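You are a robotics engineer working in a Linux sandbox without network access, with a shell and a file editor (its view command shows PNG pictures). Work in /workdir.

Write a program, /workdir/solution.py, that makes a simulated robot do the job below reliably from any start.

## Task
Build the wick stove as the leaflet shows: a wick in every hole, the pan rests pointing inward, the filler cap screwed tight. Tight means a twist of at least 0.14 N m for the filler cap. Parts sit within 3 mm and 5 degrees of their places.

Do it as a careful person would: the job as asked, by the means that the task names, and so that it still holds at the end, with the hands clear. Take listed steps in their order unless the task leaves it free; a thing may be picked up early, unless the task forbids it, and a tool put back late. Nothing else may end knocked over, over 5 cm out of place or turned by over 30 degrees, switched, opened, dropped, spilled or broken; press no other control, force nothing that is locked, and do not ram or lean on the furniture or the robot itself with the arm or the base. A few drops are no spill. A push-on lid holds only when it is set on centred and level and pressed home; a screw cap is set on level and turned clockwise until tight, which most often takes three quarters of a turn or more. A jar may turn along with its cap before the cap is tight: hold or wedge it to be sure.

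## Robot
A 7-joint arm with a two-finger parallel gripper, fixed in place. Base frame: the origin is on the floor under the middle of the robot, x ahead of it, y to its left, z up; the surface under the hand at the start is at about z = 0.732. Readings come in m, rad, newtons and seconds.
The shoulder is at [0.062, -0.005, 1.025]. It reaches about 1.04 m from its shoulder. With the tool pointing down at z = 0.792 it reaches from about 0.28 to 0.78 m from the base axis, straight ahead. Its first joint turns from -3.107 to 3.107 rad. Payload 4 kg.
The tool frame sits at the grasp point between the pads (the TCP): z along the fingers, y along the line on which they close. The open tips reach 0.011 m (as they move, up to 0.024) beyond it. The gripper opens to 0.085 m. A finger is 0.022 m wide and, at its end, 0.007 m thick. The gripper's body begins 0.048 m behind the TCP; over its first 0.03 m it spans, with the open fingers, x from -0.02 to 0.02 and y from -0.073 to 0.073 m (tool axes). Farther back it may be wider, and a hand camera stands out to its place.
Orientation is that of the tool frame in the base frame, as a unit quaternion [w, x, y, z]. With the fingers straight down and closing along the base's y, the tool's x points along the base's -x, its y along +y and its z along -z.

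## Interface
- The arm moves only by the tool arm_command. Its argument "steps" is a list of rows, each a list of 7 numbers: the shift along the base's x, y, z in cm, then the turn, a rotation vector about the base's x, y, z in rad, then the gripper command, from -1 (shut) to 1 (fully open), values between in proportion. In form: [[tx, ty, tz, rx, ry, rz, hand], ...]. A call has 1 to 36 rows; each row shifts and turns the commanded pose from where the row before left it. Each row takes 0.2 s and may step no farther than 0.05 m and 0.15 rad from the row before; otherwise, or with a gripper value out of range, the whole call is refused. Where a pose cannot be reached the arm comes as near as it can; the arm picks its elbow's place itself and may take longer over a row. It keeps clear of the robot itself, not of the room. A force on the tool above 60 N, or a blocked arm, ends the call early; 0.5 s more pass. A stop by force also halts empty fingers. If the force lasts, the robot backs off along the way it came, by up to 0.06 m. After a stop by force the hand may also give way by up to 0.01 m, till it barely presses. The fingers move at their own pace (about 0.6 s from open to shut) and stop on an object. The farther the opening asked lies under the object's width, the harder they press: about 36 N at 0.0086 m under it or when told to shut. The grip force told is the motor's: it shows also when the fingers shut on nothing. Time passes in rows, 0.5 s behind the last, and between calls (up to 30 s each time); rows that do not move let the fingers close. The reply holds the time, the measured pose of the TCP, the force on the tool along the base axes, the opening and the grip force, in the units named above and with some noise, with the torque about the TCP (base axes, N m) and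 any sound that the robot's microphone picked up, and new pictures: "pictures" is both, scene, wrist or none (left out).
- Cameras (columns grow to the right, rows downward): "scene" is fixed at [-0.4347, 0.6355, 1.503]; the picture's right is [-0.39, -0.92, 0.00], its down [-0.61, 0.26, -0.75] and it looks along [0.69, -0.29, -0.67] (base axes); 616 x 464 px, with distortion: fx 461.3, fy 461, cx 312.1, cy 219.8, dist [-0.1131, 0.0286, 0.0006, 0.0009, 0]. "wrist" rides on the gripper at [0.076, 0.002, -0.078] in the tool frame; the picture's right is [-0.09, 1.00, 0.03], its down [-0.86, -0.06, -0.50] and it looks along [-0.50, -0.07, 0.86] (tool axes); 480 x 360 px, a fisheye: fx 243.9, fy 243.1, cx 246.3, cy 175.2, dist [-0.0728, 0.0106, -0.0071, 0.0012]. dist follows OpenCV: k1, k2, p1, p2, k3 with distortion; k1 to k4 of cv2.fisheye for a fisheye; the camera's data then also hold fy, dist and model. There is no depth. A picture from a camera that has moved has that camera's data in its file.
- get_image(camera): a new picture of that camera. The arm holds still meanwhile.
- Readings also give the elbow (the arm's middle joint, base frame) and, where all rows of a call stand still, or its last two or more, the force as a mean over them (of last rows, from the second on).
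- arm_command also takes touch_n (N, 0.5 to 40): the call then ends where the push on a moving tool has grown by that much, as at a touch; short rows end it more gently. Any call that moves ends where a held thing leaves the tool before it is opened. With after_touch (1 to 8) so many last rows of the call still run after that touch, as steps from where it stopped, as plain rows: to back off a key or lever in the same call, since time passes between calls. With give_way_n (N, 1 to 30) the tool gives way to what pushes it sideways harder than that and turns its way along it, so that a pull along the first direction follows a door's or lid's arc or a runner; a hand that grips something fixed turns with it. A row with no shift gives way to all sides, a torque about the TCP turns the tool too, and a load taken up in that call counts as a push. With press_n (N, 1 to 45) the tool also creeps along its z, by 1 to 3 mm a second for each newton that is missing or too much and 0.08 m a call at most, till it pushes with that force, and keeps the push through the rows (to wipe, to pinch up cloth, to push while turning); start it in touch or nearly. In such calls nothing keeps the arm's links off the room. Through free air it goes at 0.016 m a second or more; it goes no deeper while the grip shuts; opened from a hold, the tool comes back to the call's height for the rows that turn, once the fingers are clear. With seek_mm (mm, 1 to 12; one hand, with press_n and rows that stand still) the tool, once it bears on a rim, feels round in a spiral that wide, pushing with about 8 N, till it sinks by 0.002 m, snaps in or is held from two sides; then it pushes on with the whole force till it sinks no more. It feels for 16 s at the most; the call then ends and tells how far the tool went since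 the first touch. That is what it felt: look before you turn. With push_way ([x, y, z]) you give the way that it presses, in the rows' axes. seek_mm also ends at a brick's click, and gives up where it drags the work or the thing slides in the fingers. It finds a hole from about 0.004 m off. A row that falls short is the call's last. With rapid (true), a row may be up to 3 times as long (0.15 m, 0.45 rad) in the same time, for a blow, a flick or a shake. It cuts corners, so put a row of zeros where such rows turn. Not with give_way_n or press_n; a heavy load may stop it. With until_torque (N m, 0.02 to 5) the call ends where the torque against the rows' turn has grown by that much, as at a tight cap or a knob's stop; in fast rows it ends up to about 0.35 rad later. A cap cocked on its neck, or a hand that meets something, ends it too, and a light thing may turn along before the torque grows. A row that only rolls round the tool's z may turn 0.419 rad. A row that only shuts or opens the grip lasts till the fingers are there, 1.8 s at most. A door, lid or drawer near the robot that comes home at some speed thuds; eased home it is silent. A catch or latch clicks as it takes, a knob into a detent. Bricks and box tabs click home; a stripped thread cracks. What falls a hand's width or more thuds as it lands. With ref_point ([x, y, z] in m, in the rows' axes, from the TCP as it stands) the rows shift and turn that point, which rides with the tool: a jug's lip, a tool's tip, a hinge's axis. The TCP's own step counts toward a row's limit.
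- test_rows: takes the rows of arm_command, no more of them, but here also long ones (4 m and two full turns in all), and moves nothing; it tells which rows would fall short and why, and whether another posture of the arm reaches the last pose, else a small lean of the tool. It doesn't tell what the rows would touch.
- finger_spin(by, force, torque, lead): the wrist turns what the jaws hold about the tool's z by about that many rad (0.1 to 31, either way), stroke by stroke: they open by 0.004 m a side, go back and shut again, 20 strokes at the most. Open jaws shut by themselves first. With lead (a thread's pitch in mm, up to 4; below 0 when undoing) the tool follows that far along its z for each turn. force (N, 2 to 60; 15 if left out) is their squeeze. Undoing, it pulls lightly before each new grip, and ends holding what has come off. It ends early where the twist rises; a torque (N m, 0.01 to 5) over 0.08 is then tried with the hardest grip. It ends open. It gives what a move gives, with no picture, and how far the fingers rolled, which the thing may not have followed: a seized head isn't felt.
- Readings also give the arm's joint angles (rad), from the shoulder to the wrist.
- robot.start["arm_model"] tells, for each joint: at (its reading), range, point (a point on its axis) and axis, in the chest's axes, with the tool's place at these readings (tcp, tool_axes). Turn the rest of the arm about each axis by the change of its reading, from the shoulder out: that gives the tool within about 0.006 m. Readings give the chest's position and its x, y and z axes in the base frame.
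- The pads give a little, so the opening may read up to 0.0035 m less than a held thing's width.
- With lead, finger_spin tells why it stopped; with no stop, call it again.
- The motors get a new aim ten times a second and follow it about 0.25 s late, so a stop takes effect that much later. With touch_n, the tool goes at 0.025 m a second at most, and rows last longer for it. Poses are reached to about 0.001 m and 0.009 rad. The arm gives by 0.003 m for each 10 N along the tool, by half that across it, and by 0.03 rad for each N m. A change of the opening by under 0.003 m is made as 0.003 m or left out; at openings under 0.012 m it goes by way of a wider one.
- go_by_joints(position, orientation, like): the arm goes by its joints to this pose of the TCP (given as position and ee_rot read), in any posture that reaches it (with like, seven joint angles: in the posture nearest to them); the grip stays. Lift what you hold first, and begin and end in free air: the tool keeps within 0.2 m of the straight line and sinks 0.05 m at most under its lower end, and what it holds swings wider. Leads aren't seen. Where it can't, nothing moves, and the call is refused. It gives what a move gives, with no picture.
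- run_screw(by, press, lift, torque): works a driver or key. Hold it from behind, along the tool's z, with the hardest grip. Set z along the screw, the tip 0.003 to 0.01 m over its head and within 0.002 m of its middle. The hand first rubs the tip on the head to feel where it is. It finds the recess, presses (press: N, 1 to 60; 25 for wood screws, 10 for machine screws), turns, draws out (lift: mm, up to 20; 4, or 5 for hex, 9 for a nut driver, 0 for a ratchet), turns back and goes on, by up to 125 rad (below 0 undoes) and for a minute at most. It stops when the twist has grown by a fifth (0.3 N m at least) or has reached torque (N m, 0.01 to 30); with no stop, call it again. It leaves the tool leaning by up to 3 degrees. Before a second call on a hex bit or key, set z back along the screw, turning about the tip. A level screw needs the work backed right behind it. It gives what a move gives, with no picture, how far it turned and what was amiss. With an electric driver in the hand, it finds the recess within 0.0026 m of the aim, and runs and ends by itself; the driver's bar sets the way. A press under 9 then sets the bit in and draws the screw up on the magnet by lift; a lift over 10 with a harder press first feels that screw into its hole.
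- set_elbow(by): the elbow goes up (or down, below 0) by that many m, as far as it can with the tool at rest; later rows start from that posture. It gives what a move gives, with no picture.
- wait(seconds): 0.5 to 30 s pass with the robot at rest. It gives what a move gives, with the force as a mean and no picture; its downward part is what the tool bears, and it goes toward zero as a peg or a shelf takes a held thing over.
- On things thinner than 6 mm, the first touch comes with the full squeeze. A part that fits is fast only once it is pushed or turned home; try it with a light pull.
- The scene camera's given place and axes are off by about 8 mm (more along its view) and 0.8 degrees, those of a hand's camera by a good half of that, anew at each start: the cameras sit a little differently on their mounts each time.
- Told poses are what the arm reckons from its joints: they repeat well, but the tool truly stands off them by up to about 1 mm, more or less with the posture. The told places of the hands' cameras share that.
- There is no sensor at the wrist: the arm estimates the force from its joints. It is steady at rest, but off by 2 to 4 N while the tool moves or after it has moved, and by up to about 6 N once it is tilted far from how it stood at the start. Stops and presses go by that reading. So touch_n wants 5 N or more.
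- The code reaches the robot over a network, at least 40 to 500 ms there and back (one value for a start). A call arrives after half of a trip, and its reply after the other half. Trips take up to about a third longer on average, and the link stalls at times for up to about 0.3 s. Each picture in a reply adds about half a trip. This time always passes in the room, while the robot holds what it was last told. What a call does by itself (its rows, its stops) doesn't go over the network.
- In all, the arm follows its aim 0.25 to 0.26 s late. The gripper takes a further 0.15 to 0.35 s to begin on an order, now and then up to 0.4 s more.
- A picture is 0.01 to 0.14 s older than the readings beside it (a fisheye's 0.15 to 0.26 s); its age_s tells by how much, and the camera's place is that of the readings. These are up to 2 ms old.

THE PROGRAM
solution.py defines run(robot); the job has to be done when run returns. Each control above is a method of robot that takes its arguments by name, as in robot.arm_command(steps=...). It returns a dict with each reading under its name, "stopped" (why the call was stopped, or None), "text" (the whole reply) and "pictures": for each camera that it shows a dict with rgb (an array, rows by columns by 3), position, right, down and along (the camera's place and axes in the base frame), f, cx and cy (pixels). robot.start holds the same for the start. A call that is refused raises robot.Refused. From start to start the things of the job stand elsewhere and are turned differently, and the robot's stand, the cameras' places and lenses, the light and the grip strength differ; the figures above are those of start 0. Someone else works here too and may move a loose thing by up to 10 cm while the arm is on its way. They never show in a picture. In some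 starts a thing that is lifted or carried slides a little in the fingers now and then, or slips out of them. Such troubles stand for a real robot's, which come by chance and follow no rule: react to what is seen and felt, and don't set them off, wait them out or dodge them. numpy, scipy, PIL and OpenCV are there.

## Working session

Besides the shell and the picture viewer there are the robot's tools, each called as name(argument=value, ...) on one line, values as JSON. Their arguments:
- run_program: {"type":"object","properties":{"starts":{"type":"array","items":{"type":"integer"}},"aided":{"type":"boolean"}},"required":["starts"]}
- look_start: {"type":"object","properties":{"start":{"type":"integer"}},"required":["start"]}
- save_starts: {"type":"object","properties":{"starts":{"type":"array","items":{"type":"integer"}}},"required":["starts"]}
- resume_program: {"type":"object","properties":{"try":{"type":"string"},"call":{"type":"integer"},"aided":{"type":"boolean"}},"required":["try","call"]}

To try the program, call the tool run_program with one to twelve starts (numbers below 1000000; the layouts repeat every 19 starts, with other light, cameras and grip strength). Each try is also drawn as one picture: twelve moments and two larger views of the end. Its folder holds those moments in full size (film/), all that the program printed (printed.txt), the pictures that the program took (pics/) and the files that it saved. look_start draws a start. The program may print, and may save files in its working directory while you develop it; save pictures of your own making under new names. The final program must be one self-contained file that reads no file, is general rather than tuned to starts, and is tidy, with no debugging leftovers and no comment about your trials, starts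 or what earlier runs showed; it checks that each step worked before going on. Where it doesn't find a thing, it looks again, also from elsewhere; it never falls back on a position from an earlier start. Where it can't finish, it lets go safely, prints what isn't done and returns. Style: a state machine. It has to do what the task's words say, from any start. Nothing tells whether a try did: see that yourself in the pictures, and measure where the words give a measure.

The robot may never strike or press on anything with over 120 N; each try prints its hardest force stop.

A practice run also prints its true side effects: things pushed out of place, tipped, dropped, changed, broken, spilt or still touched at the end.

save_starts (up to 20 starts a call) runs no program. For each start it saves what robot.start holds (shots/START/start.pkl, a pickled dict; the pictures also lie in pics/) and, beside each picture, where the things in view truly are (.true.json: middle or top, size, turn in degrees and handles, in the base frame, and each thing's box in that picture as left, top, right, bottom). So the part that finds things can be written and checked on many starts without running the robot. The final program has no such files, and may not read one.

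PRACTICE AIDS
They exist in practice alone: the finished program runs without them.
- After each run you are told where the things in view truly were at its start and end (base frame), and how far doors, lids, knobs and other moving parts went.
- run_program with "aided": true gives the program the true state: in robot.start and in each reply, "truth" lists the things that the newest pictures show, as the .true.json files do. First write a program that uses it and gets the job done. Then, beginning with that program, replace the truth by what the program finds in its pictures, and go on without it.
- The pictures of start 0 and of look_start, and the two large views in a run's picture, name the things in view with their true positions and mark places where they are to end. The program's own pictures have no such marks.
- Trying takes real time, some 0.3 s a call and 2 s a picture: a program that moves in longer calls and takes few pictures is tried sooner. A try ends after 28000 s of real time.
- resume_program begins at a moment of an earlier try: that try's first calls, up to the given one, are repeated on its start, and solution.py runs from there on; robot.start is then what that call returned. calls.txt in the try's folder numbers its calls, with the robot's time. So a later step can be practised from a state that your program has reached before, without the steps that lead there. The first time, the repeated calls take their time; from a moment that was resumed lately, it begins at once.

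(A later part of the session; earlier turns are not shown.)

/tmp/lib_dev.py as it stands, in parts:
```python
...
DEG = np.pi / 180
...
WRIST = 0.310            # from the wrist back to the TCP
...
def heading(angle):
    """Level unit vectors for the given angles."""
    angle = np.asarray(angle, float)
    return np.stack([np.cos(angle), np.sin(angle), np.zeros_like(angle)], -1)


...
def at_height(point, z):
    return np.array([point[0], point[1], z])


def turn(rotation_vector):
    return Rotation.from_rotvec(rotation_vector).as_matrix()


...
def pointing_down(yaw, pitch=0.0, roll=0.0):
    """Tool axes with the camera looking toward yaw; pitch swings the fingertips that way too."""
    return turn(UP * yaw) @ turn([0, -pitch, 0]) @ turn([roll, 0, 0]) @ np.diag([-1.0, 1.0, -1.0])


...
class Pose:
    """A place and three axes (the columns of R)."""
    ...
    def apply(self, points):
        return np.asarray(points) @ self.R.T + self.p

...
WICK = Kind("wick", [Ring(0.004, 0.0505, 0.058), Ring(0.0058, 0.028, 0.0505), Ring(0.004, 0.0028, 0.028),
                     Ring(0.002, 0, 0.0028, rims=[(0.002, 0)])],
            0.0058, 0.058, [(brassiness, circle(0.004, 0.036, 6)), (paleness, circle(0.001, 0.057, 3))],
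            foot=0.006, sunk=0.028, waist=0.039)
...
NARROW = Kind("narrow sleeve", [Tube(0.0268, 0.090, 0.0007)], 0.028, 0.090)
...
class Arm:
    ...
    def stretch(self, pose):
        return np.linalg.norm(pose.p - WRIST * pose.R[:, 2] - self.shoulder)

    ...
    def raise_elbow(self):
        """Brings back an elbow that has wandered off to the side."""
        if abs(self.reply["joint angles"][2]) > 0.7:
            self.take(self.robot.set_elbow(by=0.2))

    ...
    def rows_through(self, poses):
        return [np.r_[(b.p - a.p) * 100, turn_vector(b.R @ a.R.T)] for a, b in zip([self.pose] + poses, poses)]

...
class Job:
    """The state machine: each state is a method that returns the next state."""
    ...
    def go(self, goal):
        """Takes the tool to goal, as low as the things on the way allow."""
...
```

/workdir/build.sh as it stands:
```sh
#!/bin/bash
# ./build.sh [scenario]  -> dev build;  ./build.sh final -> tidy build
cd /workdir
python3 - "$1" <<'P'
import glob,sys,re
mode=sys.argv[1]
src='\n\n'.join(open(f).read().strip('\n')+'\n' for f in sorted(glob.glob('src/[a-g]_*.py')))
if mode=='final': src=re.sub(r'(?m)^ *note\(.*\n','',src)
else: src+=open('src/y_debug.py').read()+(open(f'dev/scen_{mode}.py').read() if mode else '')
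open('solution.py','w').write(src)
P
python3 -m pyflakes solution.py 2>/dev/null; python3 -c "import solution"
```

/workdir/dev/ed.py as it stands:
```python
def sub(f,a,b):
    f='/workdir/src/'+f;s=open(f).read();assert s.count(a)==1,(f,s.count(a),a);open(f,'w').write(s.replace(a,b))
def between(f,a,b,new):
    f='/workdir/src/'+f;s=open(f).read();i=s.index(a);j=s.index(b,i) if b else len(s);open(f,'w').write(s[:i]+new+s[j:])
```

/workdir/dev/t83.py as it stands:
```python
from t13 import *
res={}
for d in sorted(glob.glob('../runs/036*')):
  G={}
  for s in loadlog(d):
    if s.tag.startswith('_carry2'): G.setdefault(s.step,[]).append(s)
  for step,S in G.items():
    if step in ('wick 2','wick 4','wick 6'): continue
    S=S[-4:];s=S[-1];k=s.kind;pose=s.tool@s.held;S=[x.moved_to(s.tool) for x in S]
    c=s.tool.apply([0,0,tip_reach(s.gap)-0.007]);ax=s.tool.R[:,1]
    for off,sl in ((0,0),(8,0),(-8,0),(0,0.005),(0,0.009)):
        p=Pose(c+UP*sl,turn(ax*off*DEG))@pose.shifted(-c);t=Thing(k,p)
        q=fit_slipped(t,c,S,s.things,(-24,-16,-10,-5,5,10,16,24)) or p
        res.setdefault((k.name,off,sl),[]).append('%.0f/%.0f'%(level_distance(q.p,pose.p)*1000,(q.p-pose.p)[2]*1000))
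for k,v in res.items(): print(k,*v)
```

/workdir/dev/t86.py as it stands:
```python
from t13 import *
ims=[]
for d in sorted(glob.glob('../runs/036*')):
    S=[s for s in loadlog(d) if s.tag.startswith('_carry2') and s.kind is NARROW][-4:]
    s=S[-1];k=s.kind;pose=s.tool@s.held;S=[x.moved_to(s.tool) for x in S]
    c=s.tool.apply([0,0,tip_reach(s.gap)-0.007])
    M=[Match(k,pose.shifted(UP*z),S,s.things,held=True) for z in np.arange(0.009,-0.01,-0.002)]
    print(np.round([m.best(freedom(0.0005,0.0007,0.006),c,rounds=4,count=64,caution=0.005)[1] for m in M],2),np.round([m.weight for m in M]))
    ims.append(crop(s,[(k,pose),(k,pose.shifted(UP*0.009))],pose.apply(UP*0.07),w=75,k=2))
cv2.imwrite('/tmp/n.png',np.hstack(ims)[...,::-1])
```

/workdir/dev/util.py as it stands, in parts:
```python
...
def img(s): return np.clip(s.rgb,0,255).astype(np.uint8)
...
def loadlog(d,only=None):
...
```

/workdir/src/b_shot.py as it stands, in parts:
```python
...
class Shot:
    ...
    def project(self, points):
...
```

View /tmp/n.png

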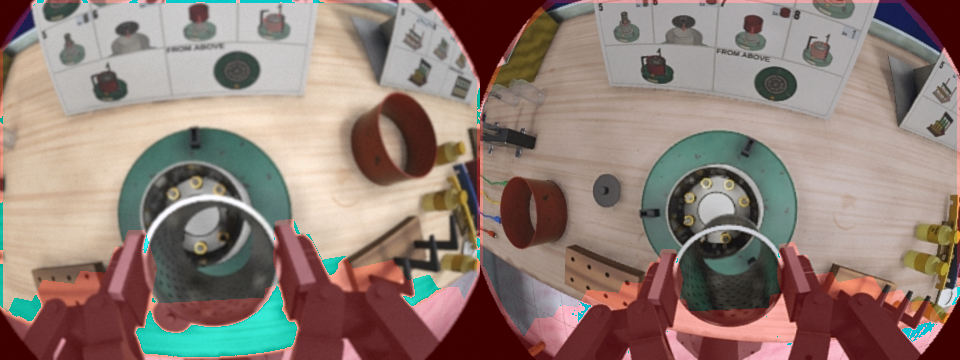

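```bash
cd /workdir/dev; cat > /tmp/e.py <<'E'
from ed import *
between('b_shot.py','''                corners = np.stack(np.meshgrid([x0, x1], np.linspace''','        return cv2.erode(mask, np.ones((3, 3)','''                cuts = np.linspace(y0, y1, 5)
                for span in zip(cuts, cuts[1:]):
                    corners = self.tool.apply(list(product((x0, x1), span, (z0, z1))))
                    cv2.fillConvexPoly(mask, cv2.convexHull(self.project(corners).round().astype(np.int32)), 0)
''')
E
python3 -c "import sys;sys.path.insert(0,'.');exec(open('/tmp/e.py').read())"; OMP_NUM_THREADS=1 python3 t86.py; cat > t87.py <<'E'
from t13 import *
ims=[]
for d in sorted(glob.glob('../runs/036*')):
  L=loadlog(d);row=[]
  for s in [[s for s in L if s.tag.startswith('_carry2') and s.kind is k][-1] for k in (NARROW,WICK)]+[L[10]]:
    im=img(s).copy();c=cv2.findContours((s.clear>0.5).astype(np.uint8),0,2)[0];cv2.drawContours(im,c,-1,(255,0,255));row.append(im[200:])
  ims.append(np.hstack(row))
cv2.imwrite('/tmp/n.png',np.vstack(ims)[...,::-1])
E
python3 t87.py; OMP_NUM_THREADS=1 timeout 400 python3 t83.py
```

```text
[0.39 0.49 0.52 0.52 0.53 0.52 0.46 0.4  0.38 0.34] [163. 175. 186. 192. 206. 217. 223. 225. 233. 246.]
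[0.31 0.32 0.46 0.55 0.55 0.54 0.51 0.28 0.28 0.25] [170. 182. 197. 210. 216. 226. 236. 250. 257. 266.]
[0.45 0.52 0.57 0.58 0.59 0.56 0.5  0.42 0.4  0.39] [160. 175. 184. 190. 204. 211. 226. 230. 248. 254.]
[0.46 0.45 0.44 0.51 0.54 0.55 0.55 0.54 0.49 0.35] [150. 151. 164. 177. 187. 198. 211. 218. 239. 250.]
('wick', 0, 0) 0/0 0/0 0/0 0/0 0/0 0/0 0/0 0/0 0/0 0/0 0/0 0/0 0/0 0/0 0/0 0/0 0/0 0/-2 0/0 0/0
('wick', 8, 0) 0/-1 0/-1 0/-0 1/-0 0/-1 0/-1 1/-1 0/-0 1/-0 1/-0 0/-1 0/-1 1/-1 0/-1 0/-0 0/-0 1/-0 1/-0 1/0 1/-1
('wick', -8, 0) 0/-1 1/-0 0/-0 0/-0 0/-1 1/-0 0/-0 1/-0 1/-0 1/-0 1/-1 0/-0 1/-1 0/-0 0/-0 1/-1 1/-0 1/-0 1/-0 1/-1
('wick', 0, 0.005) 0/0 0/1 0/-0 0/1 0/1 0/0 0/-0 0/0 0/0 0/-0 0/-1 0/-1 0/-1 0/-1 0/0 0/-0 0/-1 0/-2 0/2 0/-2
('wick', 0, 0.009) 0/0 0/1 0/-0 0/1 0/1 0/0 0/-0 0/0 0/0 0/-0 0/-1 0/-1 0/-1 0/-1 0/0 0/-0 0/-1 0/-2 0/2 0/-2
('wide sleeve', 0, 0) 0/0 0/0 0/0 0/0
('wide sleeve', 8, 0) 0/1 0/0 1/-1 0/0
('wide sleeve', -8, 0) 1/1 1/1 1/-1 0/-0
('wide sleeve', 0, 0.005) 0/2 0/5 0/1 0/-0
('wide sleeve', 0, 0.009) 0/2 0/4 0/1 0/-0
('narrow sleeve', 0, 0) 0/0 0/0 0/0 0/0
('narrow sleeve', 8, 0) 2/1 1/1 1/0 1/-0
('narrow sleeve', -8, 0) 12/1 1/1 1/1 11/1
('narrow sleeve', 0, 0.005) 0/2 0/2 0/2 0/-0
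('narrow sleeve', 0, 0.009) 0/2 0/2 0/2 0/-0
('flame spreader', 0, 0) 0/0 0/0 0/0 0/0
('flame spreader', 8, 0) 0/-1 1/-1 1/-1 0/-0
('flame spreader', -8, 0) 0/-1 3/0 1/-1 0/-1
('flame spreader', 0, 0.005) 0/-1 0/-0 0/-1 0/0
('flame spreader', 0, 0.009) 0/-1 0/-0 0/-1 0/0
```

View /tmp/n.png

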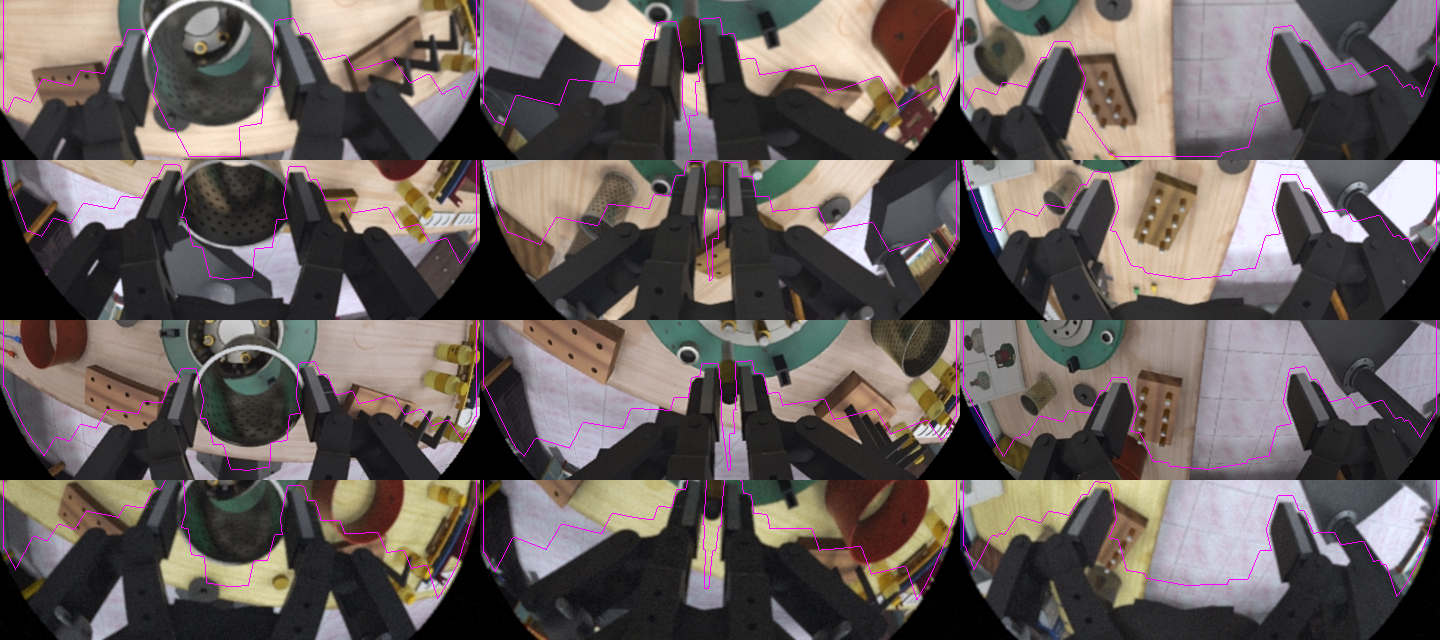

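```bash
cd /workdir; cat dev/scen_drop.py; diff dev/scen_drop.py dev/scen_singles.py; df -h /workdir | tail -1; du -sh runs; rm dev/held.pkl
```

```text
# ---- scenario: let some parts go on the way, recover for real
_follow = Arm.follow
_RNG = [None]; _TODO = []
def _follow2(self, route):
    j = _JOB[0]
    if _RNG[0] is None:
        r = _RNG[0] = np.random.default_rng(int(j.robot.start["pictures"]["wrist"]["f"] * 1000))
        _TODO.extend([*r.choice(np.arange(1, 9), 2, replace=False), r.integers(13, 16), r.choice([0, 0, 9, 10, 10, 11, 12])])
    r = _RNG[0]
    if j.held and len(j.bench.fitted) in _TODO:
        _TODO.remove(len(j.bench.fitted))
        poses, last = [], self.pose
        for leg in route:
            for pose, following in zip(leg, leg[1:] + [None]):
                if (following is None or np.linalg.norm(following.p - last.p) > 0.042
                        or np.linalg.norm(turn_vector(following.R @ last.R.T)) > 0.135):
                    poses.append(pose); last = pose
        poses = poses[:33]
        n = int(r.integers(1, len(poses)))
        rows = self.rows_through(poses[:n + 3])
        hand = min(2 * (self.gap + 0.012) / FULL_GAP - 1, 1)
        self.take(self.robot.arm_command(steps=[[float(v) for v in row] + [hand if i >= n else -1] for i, row in enumerate(rows)], pictures="none"))
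        self.grip(0.0)
        note("dropped", self.pose, n, len(poses), *self.pose.p)
        raise Trouble("let go")
    _follow(self, route)
Arm.follow = _follow2
_print = lambda *a, **k: __import__("builtins").print(*a, **k) if str(a[0]).startswith(("Not done", "The stove")) or "Error" in str(a[0]) else None
9c9
<         _TODO.extend([*r.choice(np.arange(1, 9), 2, replace=False), r.integers(13, 16), r.choice([0, 0, 9, 10, 10, 11, 12])])
---
>         _TODO.extend(n for n in ("filler cap", "wide sleeve", "narrow sleeve", "flame spreader", "wind shield") if r.random() < 0.7)
11,12c11,12
<     if j.held and len(j.bench.fitted) in _TODO:
<         _TODO.remove(len(j.bench.fitted))
---
>     if j.held and j.step.name in _TODO:
>         _TODO.remove(j.step.name)
29a30,37
> _choose = Job.choose
> def _choose2(self):
>     if self.steps and self.setbacks >= 7:
>         print("GAVE UP", self.step.name); note("gaveup", self.arm.pose)
>         return State.FINISH
>     if self.steps and self.step.kind is REST: return State.FINISH
>     return _choose(self)
> Job.choose = _choose2
/dev/vda        252G   12G   71G  14% /
9.0G	runs
```

```bash
cd /workdir; ./build.sh drop; cat dev/sd.py
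```

```text
# compact drop summary: one line per drop
import sys,re
for d in sys.argv[1:]:
    print('==',d[5:]);line=''
    for l in open(d+'/notes.txt'):
        l=l.strip();w=l.split(': ',1)[-1].split();e=l.split('err')[-1].split() if ' err ' in l else None
        far=e and max(abs(float(x)) for x in e[:3])>8
        if 'let go' in l or 'left the tool' in l:
            if line: print(' ',line[:330])
            line=l[3:].split(',')[0][:8]+('' if 'let go' in l else '!')+' '+l.split()[-2]+':'
        elif not line: continue
        elif ': search' in l: line+=f" S{w[3] if len(w)>3 else ''}{'x' if far else ''}"
        elif ': examine' in l: line+=f" E{w[3]}{'x' if far else ''}"+(f"({w[1]},h{float(w[4]):.0f},t{e[4] if e else ''})" if not far else '')
        elif ': stage' in l: line+=f" stage{float(w[7]):.0f}"
        elif ': nudge' in l: line+=' nudge'
        elif ': inspect' in l: line+=f' I{w[3]}'
        elif l.startswith('>>'): line+=' ['+re.sub(r'the |part | s\d+ c\d+|is to be seen','',l.split(', ',1)[-1])[:30]+']'
    print(' ',line[:330])
```

run_program(starts=[300,301,304,305,309,311], aided=true)

```text
start 300: the program ran to its end; ended at 5681 s after 1918 calls; force stops 0; side effects: none; picture: runs/037_start300/film.png
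truly, at the start (base frame, m): stove tank middle [0.363, 0.471, 0.776], turned -48.0 degrees; stove wick middle [0.018, 0.504, 0.771], turned 111.0 degrees; stove wick middle [0.05, 0.479, 0.771], turned 169.0 degrees; stove wick middle [0.082, 0.455, 0.771], turned 62.0 degrees; stove wick middle [0.113, 0.431, 0.771], turned -57.0 degrees; stove wick middle [0.045, 0.539, 0.771], turned -115.0 degrees; stove wick middle [0.077, 0.514, 0.771], turned 75.0 degrees; stove wick middle [0.108, 0.49, 0.771], turned -4.0 degrees; stove wick middle [0.14, 0.466, 0.771], turned 100.0 degrees; wide flame sleeve middle [0.643, 0.332, 0.779], turned -69.0 degrees; narrow flame sleeve middle [0.041, 0.73, 0.781], turned -81.0 degrees; wind shield middle [0.491, 0.181, 0.784], turned 125.0 degrees; flame spreader middle [-0.01, 0.633, 0.749], turned 13.0 degrees; pan rest middle [0.332, 0.745, 0.813], turned 175.0 degrees; pan rest middle [0.327, 0.69, 0.813], turned 175.0 degrees; pan rest middle [0.322, 0.635, 0.813], turned 175.0 degrees
truly, at the end (base frame, m): stove tank middle [0.363, 0.471, 0.776], turned -48.0 degrees; stove wick middle [0.398, 0.469, 0.807], turned 76.0 degrees; stove wick middle [0.387, 0.445, 0.807], turned 91.0 degrees; stove wick middle [0.361, 0.435, 0.807], turned 103.0 degrees; stove wick middle [0.335, 0.447, 0.807], turned -121.0 degrees; stove wick middle [0.365, 0.507, 0.807], turned -58.0 degrees; stove wick middle [0.389, 0.495, 0.807], turned 56.0 degrees; stove wick middle [0.326, 0.474, 0.807], turned -153.0 degrees; stove wick middle [0.291, 0.467, 0.817], turned 72.0 degrees; wide flame sleeve middle [0.643, 0.332, 0.779], turned -69.0 degrees; narrow flame sleeve middle [0.041, 0.73, 0.781], turned -81.0 degrees; wind shield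 middle [0.491, 0.181, 0.784], turned 125.0 degrees; flame spreader middle [-0.01, 0.633, 0.749], turned 13.0 degrees; pan rest middle [0.332, 0.745, 0.813], turned 175.0 degrees; pan rest middle [0.327, 0.69, 0.813], turned 175.0 degrees; pan rest middle [0.322, 0.635, 0.813], turned 175.0 degrees
Not done: wick 7, wide sleeve, narrow sleeve, flame spreader, wind shield, pan rest 1, pan rest 2, pan rest 3

start 301: the program ran to its end; ended at 3262 s after 1386 calls; force stops 0; side effects: ws wick3 on the floor; picture: runs/037_start301/film.png
truly, at the start (base frame, m): stove tank middle [0.5, 0.35, 0.771], turned -37.0 degrees; stove wick middle [0.148, 0.507, 0.766], turned 149.0 degrees; stove wick middle [0.168, 0.473, 0.766], turned 138.0 degrees; stove wick middle [0.189, 0.438, 0.766], turned 112.0 degrees; stove wick middle [0.209, 0.404, 0.766], turned 163.0 degrees; stove wick middle [0.186, 0.53, 0.766], turned -178.0 degrees; stove wick middle [0.206, 0.495, 0.766], turned -66.0 degrees; stove wick middle [0.227, 0.461, 0.766], turned 19.0 degrees; stove wick middle [0.247, 0.427, 0.766], turned 21.0 degrees; wide flame sleeve middle [0.732, 0.186, 0.774], turned 16.0 degrees; narrow flame sleeve middle [0.267, 0.615, 0.776], turned -39.0 degrees; wind shield middle [0.38, 0.593, 0.779], turned -147.0 degrees; flame spreader middle [0.318, 0.315, 0.744], turned -53.0 degrees; pan rest middle [0.481, 0.116, 0.808], turned -94.0 degrees; pan rest middle [0.536, 0.112, 0.808], turned -94.0 degrees; pan rest middle [0.591, 0.108, 0.808], turned -94.0 degrees
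truly, at the end (base frame, m): stove tank middle [0.501, 0.35, 0.771], turned -36.0 degrees; stove wick middle [0.523, 0.379, 0.802], turned -173.0 degrees; stove wick middle [0.531, 0.329, 0.802], turned 86.0 degrees; stove wick middle [0.48, 0.321, 0.802], turned 93.0 degrees; stove wick middle [0.257, 0.153, 0.007], turned -144.0 degrees; stove wick middle [0.472, 0.371, 0.802], turned 145.0 degrees; stove wick middle [0.496, 0.385, 0.802], turned -163.0 degrees; stove wick middle [0.537, 0.355, 0.802], turned -19.0 degrees; stove wick middle [0.506, 0.314, 0.802], turned -77.0 degrees; wide flame sleeve middle [0.732, 0.186, 0.774], turned 16.0 degrees; narrow flame sleeve middle [0.267, 0.615, 0.776], turned -39.0 degrees; wind shield middle [0.38, 0.593, 0.779], turned -147.0 degrees; flame spreader middle [0.318, 0.315, 0.744], turned -53.0 degrees; pan rest middle [0.481, 0.116, 0.808], turned -94.0 degrees; pan rest middle [0.536, 0.112, 0.808], turned -94.0 degrees; pan rest middle [0.591, 0.108, 0.808], turned -94.0 degrees
Not done: wick 8, wide sleeve, narrow sleeve, flame spreader, wind shield, pan rest 1, pan rest 2, pan rest 3

start 304: the program ran to its end; ended at 3299 s after 1188 calls; force stops 0; side effects: ws wick4 on the floor; picture: runs/037_start304/film.png
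truly, at the start (base frame, m): stove tank middle [0.403, 0.424, 0.772], turned 34.0 degrees; stove wick middle [0.112, 0.547, 0.767], turned 123.0 degrees; stove wick middle [0.136, 0.515, 0.767], turned -160.0 degrees; stove wick middle [0.16, 0.483, 0.767], turned -74.0 degrees; stove wick middle [0.184, 0.451, 0.767], turned 55.0 degrees; stove wick middle [0.147, 0.574, 0.767], turned 4.0 degrees; stove wick middle [0.171, 0.542, 0.767], turned 49.0 degrees; stove wick middle [0.195, 0.509, 0.767], turned 85.0 degrees; stove wick middle [0.219, 0.477, 0.767], turned -166.0 degrees; wide flame sleeve middle [0.702, 0.289, 0.775], turned -83.0 degrees; narrow flame sleeve middle [-0.032, 0.568, 0.777], turned 83.0 degrees; wind shield middle [0.25, 0.662, 0.78], turned 131.0 degrees; flame spreader middle [0.318, 0.2, 0.745], turned -34.0 degrees; pan rest middle [0.527, 0.282, 0.809], turned -176.0 degrees; pan rest middle [0.53, 0.227, 0.809], turned -176.0 degrees; pan rest middle [0.534, 0.172, 0.809], turned -176.0 degrees
truly, at the end (base frame, m): stove tank middle [0.403, 0.424, 0.772], turned 34.0 degrees; stove wick middle [0.383, 0.454, 0.803], turned 67.0 degrees; stove wick middle [0.41, 0.459, 0.803], turned -127.0 degrees; stove wick middle [0.438, 0.416, 0.803], turned -115.0 degrees; stove wick middle [0.423, 0.393, 0.803], turned -93.0 degrees; stove wick middle [0.096, 0.266, 0.008], turned -65.0 degrees; stove wick middle [0.396, 0.388, 0.803], turned -37.0 degrees; stove wick middle [0.255, 0.589, 0.738], turned -83.0 degrees; stove wick middle [0.434, 0.444, 0.803], turned 168.0 degrees; wide flame sleeve middle [0.702, 0.289, 0.775], turned -83.0 degrees; narrow flame sleeve middle [-0.032, 0.568, 0.777], turned 83.0 degrees; wind shield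 middle [0.25, 0.662, 0.78], turned 131.0 degrees; flame spreader middle [0.318, 0.2, 0.745], turned -34.0 degrees; pan rest middle [0.527, 0.282, 0.809], turned -176.0 degrees; pan rest middle [0.532, 0.227, 0.809], turned -176.0 degrees; pan rest middle [0.535, 0.172, 0.809], turned -176.0 degrees
Not done: wick 7, wick 6, wide sleeve, narrow sleeve, flame spreader, wind shield, pan rest 1, pan rest 2, pan rest 3

start 305: the program ran to its end; ended at 3307 s after 1246 calls; force stops 0; side effects: cs palm2 tipped; cs palm2 was pushed out of place; picture: runs/037_start305/film.png
truly, at the start (base frame, m): stove tank middle [0.477, 0.443, 0.777], turned 36.0 degrees; stove wick middle [0.062, 0.591, 0.772], turned -31.0 degrees; stove wick middle [0.098, 0.572, 0.772], turned -29.0 degrees; stove wick middle [0.133, 0.554, 0.772], turned -128.0 degrees; stove wick middle [0.168, 0.535, 0.772], turned -44.0 degrees; stove wick middle [0.083, 0.63, 0.772], turned -53.0 degrees; stove wick middle [0.118, 0.611, 0.772], turned -60.0 degrees; stove wick middle [0.154, 0.593, 0.772], turned 60.0 degrees; stove wick middle [0.189, 0.574, 0.772], turned -7.0 degrees; wide flame sleeve middle [0.701, 0.371, 0.779], turned -163.0 degrees; narrow flame sleeve middle [0.185, 0.718, 0.782], turned -151.0 degrees; wind shield middle [0.365, 0.708, 0.784], turned 70.0 degrees; flame spreader middle [0.235, 0.386, 0.749], turned -122.0 degrees; pan rest middle [0.582, 0.268, 0.814], turned -178.0 degrees; pan rest middle [0.583, 0.213, 0.814], turned -178.0 degrees; pan rest middle [0.585, 0.158, 0.814], turned -178.0 degrees
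truly, at the end (base frame, m): stove tank middle [0.478, 0.444, 0.777], turned 36.0 degrees; stove wick middle [0.508, 0.466, 0.808], turned -25.0 degrees; stove wick middle [0.514, 0.439, 0.808], turned -103.0 degrees; wide flame sleeve middle [0.479, 0.444, 0.839], turned -156.0 degrees; narrow flame sleeve middle [0.478, 0.445, 0.852], turned -175.0 degrees; wind shield middle [0.478, 0.445, 0.836], turned 16.0 degrees; flame spreader middle [0.478, 0.445, 0.901], turned -130.0 degrees; pan rest middle [0.55, 0.452, 0.86], turned 6.0 degrees; pan rest middle [0.449, 0.377, 0.86], turned -114.0 degrees; pan rest middle [0.434, 0.504, 0.86], turned 126.0 degrees; filler cap middle [0.534, 0.368, 0.799], turned -93.0 degrees; leaflet middle [0.648, 0.734, 0.869], turned -44.0 degrees; wick block middle [0.126, 0.583, 0.754], turned -28.0 degrees
The stove is built.

start 309: the program ran to its end; ended at 2185 s after 896 calls; force stops 0; side effects: none; picture: runs/037_start309/film.png
truly, at the start (base frame, m): stove tank middle [0.35, 0.485, 0.769], turned -28.0 degrees; stove wick middle [0.018, 0.579, 0.764], turned -45.0 degrees; stove wick middle [0.051, 0.557, 0.764], turned -49.0 degrees; stove wick middle [0.084, 0.535, 0.764], turned -159.0 degrees; stove wick middle [0.118, 0.512, 0.764], turned 128.0 degrees; stove wick middle [0.042, 0.615, 0.764], turned -11.0 degrees; stove wick middle [0.075, 0.593, 0.764], turned -59.0 degrees; stove wick middle [0.109, 0.571, 0.764], turned 107.0 degrees; stove wick middle [0.142, 0.549, 0.764], turned 162.0 degrees; wide flame sleeve middle [0.211, 0.636, 0.771], turned 38.0 degrees; narrow flame sleeve middle [0.157, 0.815, 0.774], turned 153.0 degrees; wind shield middle [0.564, 0.391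, 0.776], turned -123.0 degrees; flame spreader middle [0.273, 0.324, 0.741], turned 7.0 degrees; pan rest middle [0.427, 0.266, 0.806], turned -100.0 degrees; pan rest middle [0.481, 0.257, 0.806], turned -100.0 degrees; pan rest middle [0.536, 0.247, 0.806], turned -100.0 degrees
truly, at the end (base frame, m): stove tank middle [0.349, 0.485, 0.769], turned -29.0 degrees; stove wick middle [0.339, 0.52, 0.8], turned -133.0 degrees; stove wick middle [0.385, 0.495, 0.8], turned -78.0 degrees; stove wick middle [0.36, 0.451, 0.8], turned 98.0 degrees; stove wick middle [0.332, 0.454, 0.8], turned 83.0 degrees; stove wick middle [0.042, 0.615, 0.764], turned -11.0 degrees; stove wick middle [0.169, 0.405, 0.734], turned 120.0 degrees; stove wick middle [0.367, 0.517, 0.8], turned 92.0 degrees; stove wick middle [0.381, 0.468, 0.8], turned 97.0 degrees; wide flame sleeve middle [0.211, 0.636, 0.771], turned 38.0 degrees; narrow flame sleeve middle [0.157, 0.815, 0.774], turned 153.0 degrees; wind shield middle [0.564, 0.391, 0.776], turned -123.0 degrees; flame spreader middle [0.273, 0.324, 0.741], turned 7.0 degrees; pan rest middle [0.427, 0.266, 0.806], turned -100.0 degrees; pan rest middle [0.481, 0.257, 0.806], turned -100.0 degrees; pan rest middle [0.536, 0.247, 0.806], turned -100.0 degrees
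Not done: wick 8, wick 7, wide sleeve, narrow sleeve, flame spreader, wind shield, pan rest 1, pan rest 2, pan rest 3

start 311: the program ran to its end; ended at 2063 s after 616 calls; force stops 0; side effects: none; picture: runs/037_start311/film.png
truly, at the start (base frame, m): stove tank middle [0.369, 0.427, 0.764], turned -43.0 degrees; stove wick middle [0.054, 0.547, 0.759], turned -180.0 degrees; stove wick middle [0.084, 0.521, 0.759], turned -138.0 degrees; stove wick middle [0.113, 0.494, 0.759], turned 112.0 degrees; stove wick middle [0.143, 0.467, 0.759], turned 116.0 degrees; stove wick middle [0.084, 0.58, 0.759], turned 166.0 degrees; stove wick middle [0.113, 0.553, 0.759], turned -5.0 degrees; stove wick middle [0.143, 0.526, 0.759], turned -98.0 degrees; stove wick middle [0.172, 0.499, 0.759], turned -171.0 degrees; wide flame sleeve middle [0.262, 0.695, 0.767], turned 97.0 degrees; narrow flame sleeve middle [0.029, 0.662, 0.769], turned 117.0 degrees; wind shield middle [0.444, 0.156, 0.772], turned -72.0 degrees; flame spreader middle [0.263, 0.307, 0.737], turned -162.0 degrees; pan rest middle [0.684, 0.261, 0.801], turned 107.0 degrees; pan rest middle [0.632, 0.245, 0.801], turned 107.0 degrees; pan rest middle [0.579, 0.23, 0.801], turned 107.0 degrees
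truly, at the end (base frame, m): stove tank middle [0.369, 0.427, 0.764], turned -43.0 degrees; stove wick middle [0.054, 0.547, 0.759], turned -180.0 degrees; stove wick middle [0.084, 0.521, 0.759], turned -138.0 degrees; stove wick middle [0.113, 0.494, 0.759], turned 112.0 degrees; stove wick middle [0.143, 0.467, 0.759], turned 116.0 degrees; stove wick middle [0.084, 0.58, 0.759], turned 166.0 degrees; stove wick middle [0.113, 0.553, 0.759], turned -5.0 degrees; stove wick middle [0.143, 0.526, 0.759], turned -98.0 degrees; stove wick middle [0.172, 0.499, 0.759], turned -171.0 degrees; wide flame sleeve middle [0.262, 0.695, 0.767], turned 97.0 degrees; narrow flame sleeve middle [0.029, 0.662, 0.769], turned 117.0 degrees; wind shield middle [0.444, 0.156, 0.772], turned -72.0 degrees; flame spreader middle [0.263, 0.307, 0.737], turned -162.0 degrees; pan rest middle [0.684, 0.261, 0.801], turned 107.0 degrees; pan rest middle [0.632, 0.245, 0.801], turned 107.0 degrees; pan rest middle [0.579, 0.23, 0.801], turned 107.0 degrees
Not done: filler cap, wick 1, wick 2, wick 3, wick 4, wick 5, wick 6, wick 7, wick 8, wide sleeve, narrow sleeve, flame spreader, wind shield, pan rest 1, pan rest 2, pan rest 3
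```

```bash
cd /workdir; python3 dev/sd.py runs/037_start3*
```

```text
== 037_start300
  wick 3 s44: S0.53x E0.16x I0.41
  wick 4 s71: S0.89 E0.25(s88,h7,t93.9/90) E0.21(s92,h86,t174.2/0) I0.39 I0.39 I0.43 [choose: no such ] S0.92 E0.26(s136,h7,t94.7/90) E0.16x E0.17x E0.14x [choose: no such ] S0.99 E0.19(s165,h87,t173.9/0) E0.25(s169,h6,t93.4/90) E0.16x E0.16x E0.14x [choose: no such ] S0.82 E0.21(s198,h85,t174.1/0) E0.17x E0.17x E0.12x E0.15x [cho
== 037_start301
  wick 1 s26: S0.63x E0.16x E0.19x E0.15x I0.23 E0.19x I0.43 I0.36 I0.45 I0.45 I0.45 I0.43
  wick 7 s85: S1.37 E0.37(s102,h6,t91.7/90) stage90 E0.38(s108,h6,t90.8/90) I0.48 [choose: no such ] S0.80x E0.17x E0.16(s138,h73,t179.2/0) E0.13x E0.24x [choose: no such ] S0.81x E0.12x E0.16x E0.14x E0.19x E0.12x [choose: no such ] S0.71x E0.16x E0.12x E0.27(s204,h71,t3.0/0) E0.12x E0.25x [choose: no such ] S0.79x E0.17x E0.18x 
== 037_start304
  filler c s20: S1.25 E0.22(s37,h80,t) E0.45(s41,h9,t) nudge S1.32 E0.25(s58,h82,t) E0.46(s62,h8,t) nudge S1.34 E0.20(s79,h84,t) E0.45(s83,h8,t) stage90 E0.49(s89,h15,t) I0.66 I0.62 I0.40 I0.40 I0.47 I0.41
  wick 5 s127: S1.25 E0.30(s144,h6,t90.9/90) I0.41 I0.40
  wick 7 s158: S1.21 E0.29(s175,h6,t90.3/90) stage90 [locate: is not where it was] S1.09 E0.29(s193,h6,t90.1/90) stage90 [locate: is not where it was] S0.92 E0.27(s211,h7,t93.0/90) E0.14x E0.15x E0.16x E0.16x [choose: no such ] S1.17 E0.30(s244,h6,t90.9/90) [choose: hand cannot get at s24] S1.32 E0.29(s261,h5,t89.9/90) [choose: ha
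== 037_start305
  filler c s20: S1.34 E0.43(s37,h15,t) nudge S1.48 E0.44(s54,h9,t) nudge S1.57 E0.50(s71,h9,t) stage90 E0.50(s77,h16,t) I0.62 I0.63
  wick 1 s91: S1.40 E0.35(s108,h63,t95.9/99) stage90 [pick: fingers met something on] S1.32 E0.35(s126,h60,t98.7/99) nudge S1.43 E0.41(s143,h57,t95.3/92) stage90 E0.37(s149,h6,t85.7/90)
  wick 6! s150: S1.15 E0.34(s167,h6,t88.6/90) I0.46
  wick 1 s177: S1.34 E0.35(s194,h6,t92.3/90) stage90 E0.35(s200,h6,t87.2/90) [pick: is not in fingers] S1.37 E0.35(s218,h7,t91.2/90) I0.50 I0.49 I0.48 I0.46 I0.45 I0.49 I0.45 I0.60 I0.59 I0.60 I0.65 I0.56
  pan rest s284: S0.76x E0.16x E0.31x E0.25x I0.56 [choose: no such ] S0.63x E0.29x E0.26x [choose: no such ] S1.42 E0.66(s352,h22,t107.2/106) stage90 E0.71(s358,h2,t90.0/90) I0.44 I0.46 [>> The stove is built.]
== 037_start309
  filler c s34: S1.28 E0.40(s51,h8,t) stage90 [locate: arm fell short] S1.21 E0.41(s68,h8,t) stage90 [pick: is not in fingers] S1.16 E0.40(s86,h8,t) stage90 [pick: is not in fingers] S1.20 E0.41(s104,h8,t) stage90 [pick: is not in fingers] S1.21 E0.41(s122,h8,t) stage90 [locate: arm fell short] S1.20 E0.41(s139,h8,t) stage90 E0.45
  wick 3 s165: S1.23 E0.32(s182,h72,t0.5/0) I0.46 I0.42 I0.35 I0.47
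  wick 7 s204: S1.42 E0.38(s221,h6,t91.7/90) stage90 E0.34(s227,h5,t90.1/90) [locate: arm fell short] S1.05 E0.35(s244,h6,t93.2/90) [locate: arm fell short] [survey: row 1 steps farther th] [survey: row 1 steps farther th] [survey: row 1 steps farther th] [survey: row 1 steps farther th] [survey: row 1 steps farther th] [survey: r
== 037_start311
  filler c s20: S1.51 E0.51(s37,h8,t) [choose: hand cannot get at s37] S1.62 E0.55(s54,h8,t) [choose: hand cannot get at s54] S1.53 E0.55(s71,h8,t) [choose: hand cannot get at s71] S1.52 E0.51(s88,h8,t) [choose: hand cannot get at s88] S1.53 E0.54(s105,h8,t) [choose: hand cannot get at s10] S1.54 E0.54(s122,h8,t) [choose: hand can
```

```bash
cd /workdir; grep -n "fell short\|row 1 steps" runs/037_start309/trace.txt | grep ">>" | head -6 | cut -c1-250; n=$(grep -n "row 1 steps" runs/037_start309/trace.txt | head -1 | cut -d: -f1); sed -n "$((n-16)),$((n+6))p" runs/037_start309/trace.txt | cut -c1-330; tail -3 runs/037_start309/calls.txt | cut -c1-200
```

```text
253:   >> filler cap, locate: the arm fell short
622:   >> filler cap, locate: the arm fell short
1295:   >> wick 8, locate: the arm fell short
1372:   >> wick 8, locate: the arm fell short
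1379:   >> wick 8, survey: row 1 steps farther than a row can; nothing moved
1386:   >> wick 8, survey: row 1 steps farther than a row can; nothing moved
801 t2059.6 send/follow/_follow2/go/look [0.1973, 0.4213, 0.854] F[-0.4, -0.4, -0.5] T[-0.15, -0.08, 0.05] gap 0.0852 j7 1.681 
802 t2060.6 send/rest/shoot/_shoot2/look [0.1971, 0.4211, 0.8538] F[0.61, -0.58, 0.07] T[-0.1, 0.05, 0.03] gap 0.0852 j7 1.677 
   shot 244 look/examine
   # wick 8: examine s244 c803 0.35 6.33 err 0.7 0.3 1.1 tilt 93.2/90
   # wick 8: plan s244 c803 3.20 37.00 53.00 12.00
803 t2080.7 raise_elbow/go/stand_by/locate [0.1969, 0.421, 0.8539] F[-0.5, -0.5, 0.1] T[-0.15, 0.05, 0.03] gap 0.0852 j7 2.491 out of reach, approached as far as the arm can: row 1
804 t2090.9 send/follow/_follow2/go/stand_by [0.1129, 0.3736, 0.8423] F[-0.4, 0.4, -1.7] T[-0.07, -0.19, 0.03] gap 0.0504 j7 -3.067 out of reach, approached as far as the arm can: row 32 (row 32: the arm would meet the robot's body; short by 0.034 m and 0.0 rad)
805 t2091.9 send/follow/_follow2/go/stand_by [0.113, 0.3734, 0.8414] F[-0.9, 0.6, 0.0] T[-0.15, -0.07, -0.1] gap 0.0504 j7 -3.067 out of reach, approached as far as the arm can: row 1 (row 1: the arm would meet the robot's body; short by 0.033 m and 0.0 rad)
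806 t2092.9 send/line/follow/_follow2/go [0.1129, 0.3735, 0.8414] F[-0.9, 0.7, 0.0] T[-0.14, -0.07, -0.1] gap 0.0504 j7 -3.067 out of reach, approached as far as the arm can: row 1 (row 1: the arm would meet the robot's body; short by 0.017 m and 0.0 rad)
   >> wick 8, locate: the arm fell short
807 t2094.2 send/rest/recover [0.1129, 0.3735, 0.8414] F[-0.88, 0.54, 0.0] T[-0.12, -0.08, -0.08] gap 0.0504 j7 -3.067 
808 t2095.3 send/line/recover [0.113, 0.3736, 0.8424] F[-0.4, -0.4, -1.2] T[0.05, -0.13, 0.04] gap 0.0504 j7 -3.063 out of reach, approached as far as the arm can: row 1 (row 1: the arm would meet the robot's body; short by 0.006 m and 0.0 rad)
809 t2097.2 send/rest/grip/survey [0.113, 0.3737, 0.8424] F[-0.45, -0.47, -0.93] T[0.03, -0.1, 0.05] gap 0.0852 j7 -3.063 
810 t2098.3 send/follow/_follow2/go/look [0.113, 0.3737, 0.8424] F[-0.4, -0.5, -1.2] T[0.05, -0.13, 0.06] gap 0.0852 j7 -3.063 out of reach, approached as far as the arm can: row 1 (row 1: the arm would meet the robot's body; short by 0.02 m and 0.0 rad)
811 t2099.3 send/follow/_follow2/go/look [0.113, 0.3737, 0.8424] F[-0.3, -0.5, -1.0] T[0.04, -0.1, 0.06] gap 0.0852 j7 -3.063 out of reach, approached as far as the arm can: row 1 (row 1: the arm would meet the robot's body; short by 0.042 m and 0.122 rad)
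812 t2100.3 send/line/follow/_follow2/go [0.113, 0.3736, 0.8424] F[-0.3, -0.5, -0.9] T[0.03, -0.09, 0.06] gap 0.0852 j7 -3.063 out of reach, approached as far as the arm can: row 1 (row 1: the arm would meet the robot's body; short by 0.017 m and 0.052 rad)
   >> wick 8, survey: row 1 steps farther than a row can; nothing moved
813 t2101.8 send/rest/recover [0.113, 0.3737, 0.8424] F[-0.39, -0.48, -0.94] T[0.05, -0.09, 0.06] gap 0.0852 j7 -3.063 
814 t2102.8 send/line/recover [0.113, 0.3737, 0.8424] F[-0.3, -0.6, -0.9] T[0.05, -0.09, 0.06] gap 0.0852 j7 -3.063 out of reach, approached as far as the arm can: row 1 (row 1: the arm would meet the robot's body; short by 0.007 m and 0.0 rad)
815 t2104.4 send/rest/grip/survey [0.113, 0.3737, 0.8424] F[-0.39, -0.49, -0.94] T[0.04, -0.09, 0.06] gap 0.0852 j7 -3.063 
816 t2105.4 send/follow/_follow2/go/look [0.113, 0.3736, 0.8424] F[-0.5, -0.5, -0.8] T[0.04, -0.09, 0.05] gap 0.0852 j7 -3.063 out of reach, approached as far as the arm can: row 1 (row 1: the arm would meet the robot's body; short by 0.02 m and 0.0 rad)
817 t2106.4 send/follow/_follow2/go/look [0.113, 0.3737, 0.8424] F[-0.3, -0.4, -0.9] T[0.04, -0.09, 0.05] gap 0.0852 j7 -3.063 out of reach, approached as far as the arm can: row 1 (row 1: the arm would meet the robot's body; short by 0.042 m and 0.122 rad)
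818 t2107.5 send/line/follow/_follow2/go [0.113, 0.3736, 0.8424] F[-0.3, -0.3, -0.9] T[0.02, -0.09, 0.03] gap 0.0852 j7 -3.063 out of reach, approached as far as the arm can: row 1 (row 1: the arm would meet the robot's body; short by 0.017 m and 0.052 rad)
881 2182.6 s arm_command
882 2183.7 s arm_command
883 2184.7 s arm_command
```

View /workdir/runs/037_start309/film.png

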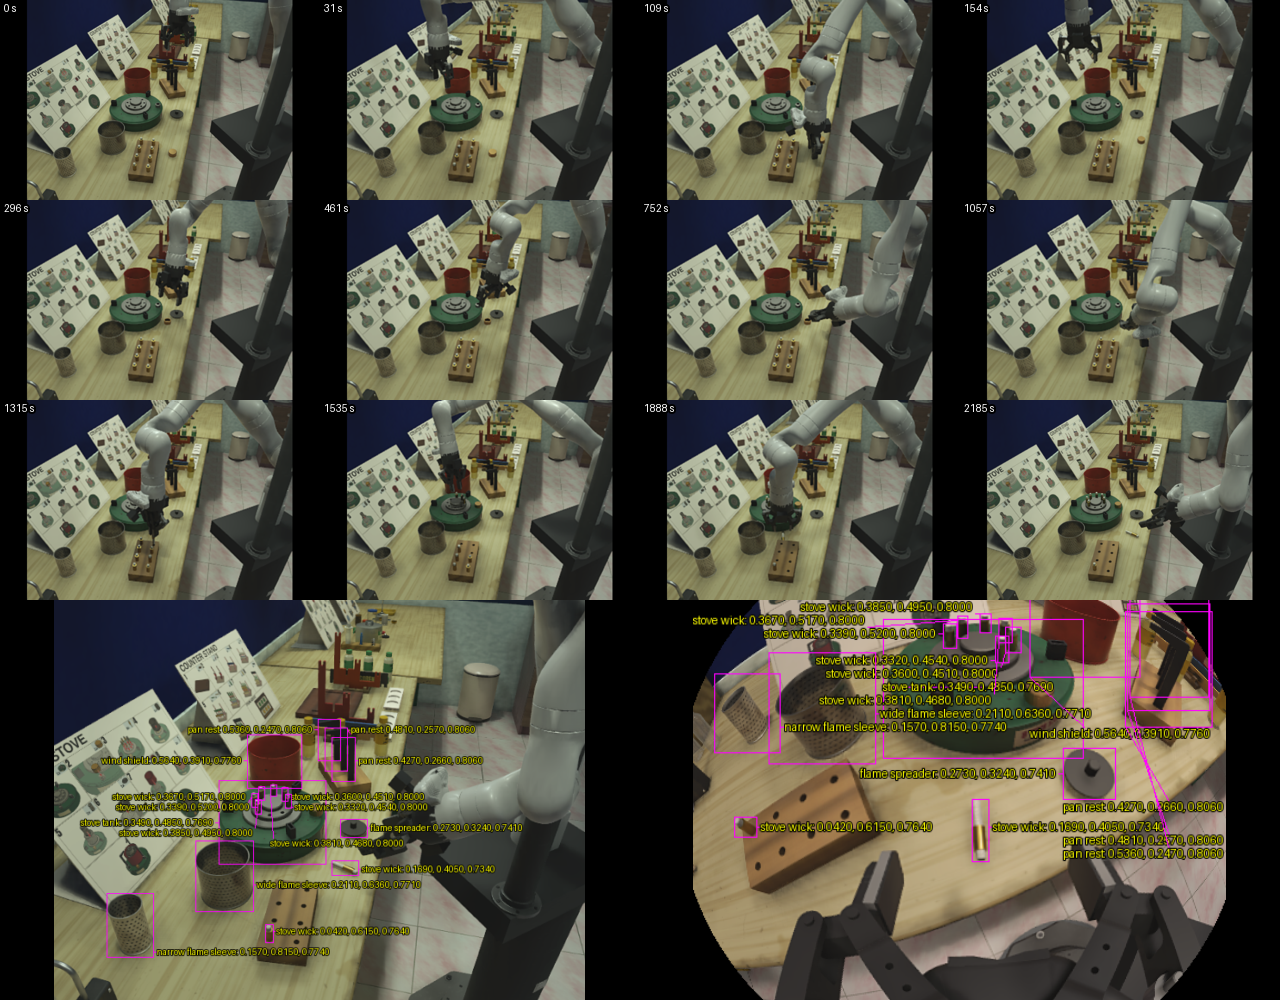

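```bash
cd /workdir; grep -h "out of reach" runs/0{2,3}*/trace.txt | sed -E 's/.*approached as far as the arm can: //; s/row [0-9]+//g; s/; short.*//' | sort | uniq -c | sort -rn | head; grep -l "robot's body" runs/*/trace.txt | tr '\n' ' '; cat > dev/scen_probe.py <<'E'

def _run(robot):
    job = Job(robot); arm = job.arm; out = []
    for az in (25, 50, 85):
        home = Pose(at_height(arm.shoulder + 0.45 * heading(az * DEG), 1.03), pointing_down(az * DEG + np.pi))
        job.go(home); arm.raise_elbow()
        for z, way, lean, r in product((0.75, 0.83, 0.91), (0, 40, -40, 80, -80), (25, 40, 55), (0.30, 0.34, 0.38, 0.42, 0.46, 0.50)):
            R = turn(lean * DEG * heading((az + way - 90) * DEG)) @ home.R
            goal = Pose(at_height(arm.shoulder + r * heading(az * DEG), z), R)
            if arm.stretch(goal) > 0.31 or arm.stretch(goal) < 0.13: continue
            mid = Pose(at_height(arm.shoulder + 0.6 * heading(az * DEG), z), R)
            rows = [[float(v) for v in row] + [1.0] for row in arm.rows_through([mid, goal])]
            t = robot.test_rows(steps=rows)
            out.append((az, z, way, lean, r, goal.p - WRIST * R[:, 2] - arm.shoulder, t["text"]))
    _pk.dump((out, t), open("probe.pkl", "wb"))
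E
./build.sh probe
```

```text
    341 
    263  (: the arm would meet the robot's body
     38  (: joint 6, 7 at its end (1 is at the shoulder)
      9  (: joint 6 at its end (1 is at the shoulder)
      8  (: joint 7 at its end (1 is at the shoulder)
      2  stops so far: 2, the hardest at 75 N
runs/012_start37/trace.txt runs/017_start5/trace.txt runs/017_start8/trace.txt runs/018_start101/trace.txt runs/029_start5/trace.txt runs/037_start309/trace.txt 
```

run_program(starts=[309], aided=true)

```text
start 309: the program ran to its end; ended at 105 s after 306 calls; force stops 0; side effects: none; picture: runs/038_start309/film.png
truly, at the start (base frame, m): stove tank middle [0.35, 0.485, 0.769], turned -28.0 degrees; stove wick middle [0.018, 0.579, 0.764], turned -45.0 degrees; stove wick middle [0.051, 0.557, 0.764], turned -49.0 degrees; stove wick middle [0.084, 0.535, 0.764], turned -159.0 degrees; stove wick middle [0.118, 0.512, 0.764], turned 128.0 degrees; stove wick middle [0.042, 0.615, 0.764], turned -11.0 degrees; stove wick middle [0.075, 0.593, 0.764], turned -59.0 degrees; stove wick middle [0.109, 0.571, 0.764], turned 107.0 degrees; stove wick middle [0.142, 0.549, 0.764], turned 162.0 degrees; wide flame sleeve middle [0.211, 0.636, 0.771], turned 38.0 degrees; narrow flame sleeve middle [0.157, 0.815, 0.774], turned 153.0 degrees; wind shield middle [0.564, 0.391, 0.776], turned -123.0 degrees; flame spreader middle [0.273, 0.324, 0.741], turned 7.0 degrees; pan rest middle [0.427, 0.266, 0.806], turned -100.0 degrees; pan rest middle [0.481, 0.257, 0.806], turned -100.0 degrees; pan rest middle [0.536, 0.247, 0.806], turned -100.0 degrees
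truly, at the end (base frame, m): stove tank middle [0.35, 0.485, 0.769], turned -28.0 degrees; stove wick middle [0.018, 0.579, 0.764], turned -45.0 degrees; stove wick middle [0.051, 0.557, 0.764], turned -49.0 degrees; stove wick middle [0.084, 0.535, 0.764], turned -159.0 degrees; stove wick middle [0.118, 0.512, 0.764], turned 128.0 degrees; stove wick middle [0.042, 0.615, 0.764], turned -11.0 degrees; stove wick middle [0.075, 0.593, 0.764], turned -59.0 degrees; stove wick middle [0.109, 0.571, 0.764], turned 107.0 degrees; stove wick middle [0.142, 0.549, 0.764], turned 162.0 degrees; wide flame sleeve middle [0.211, 0.636, 0.771], turned 38.0 degrees; narrow flame sleeve middle [0.157, 0.815, 0.774], turned 153.0 degrees; wind shield middle [0.564, 0.391, 0.776], turned -123.0 degrees; flame spreader middle [0.273, 0.324, 0.741], turned 7.0 degrees; pan rest middle [0.427, 0.266, 0.806], turned -100.0 degrees; pan rest middle [0.481, 0.257, 0.806], turned -100.0 degrees; pan rest middle [0.536, 0.247, 0.806], turned -100.0 degrees
```

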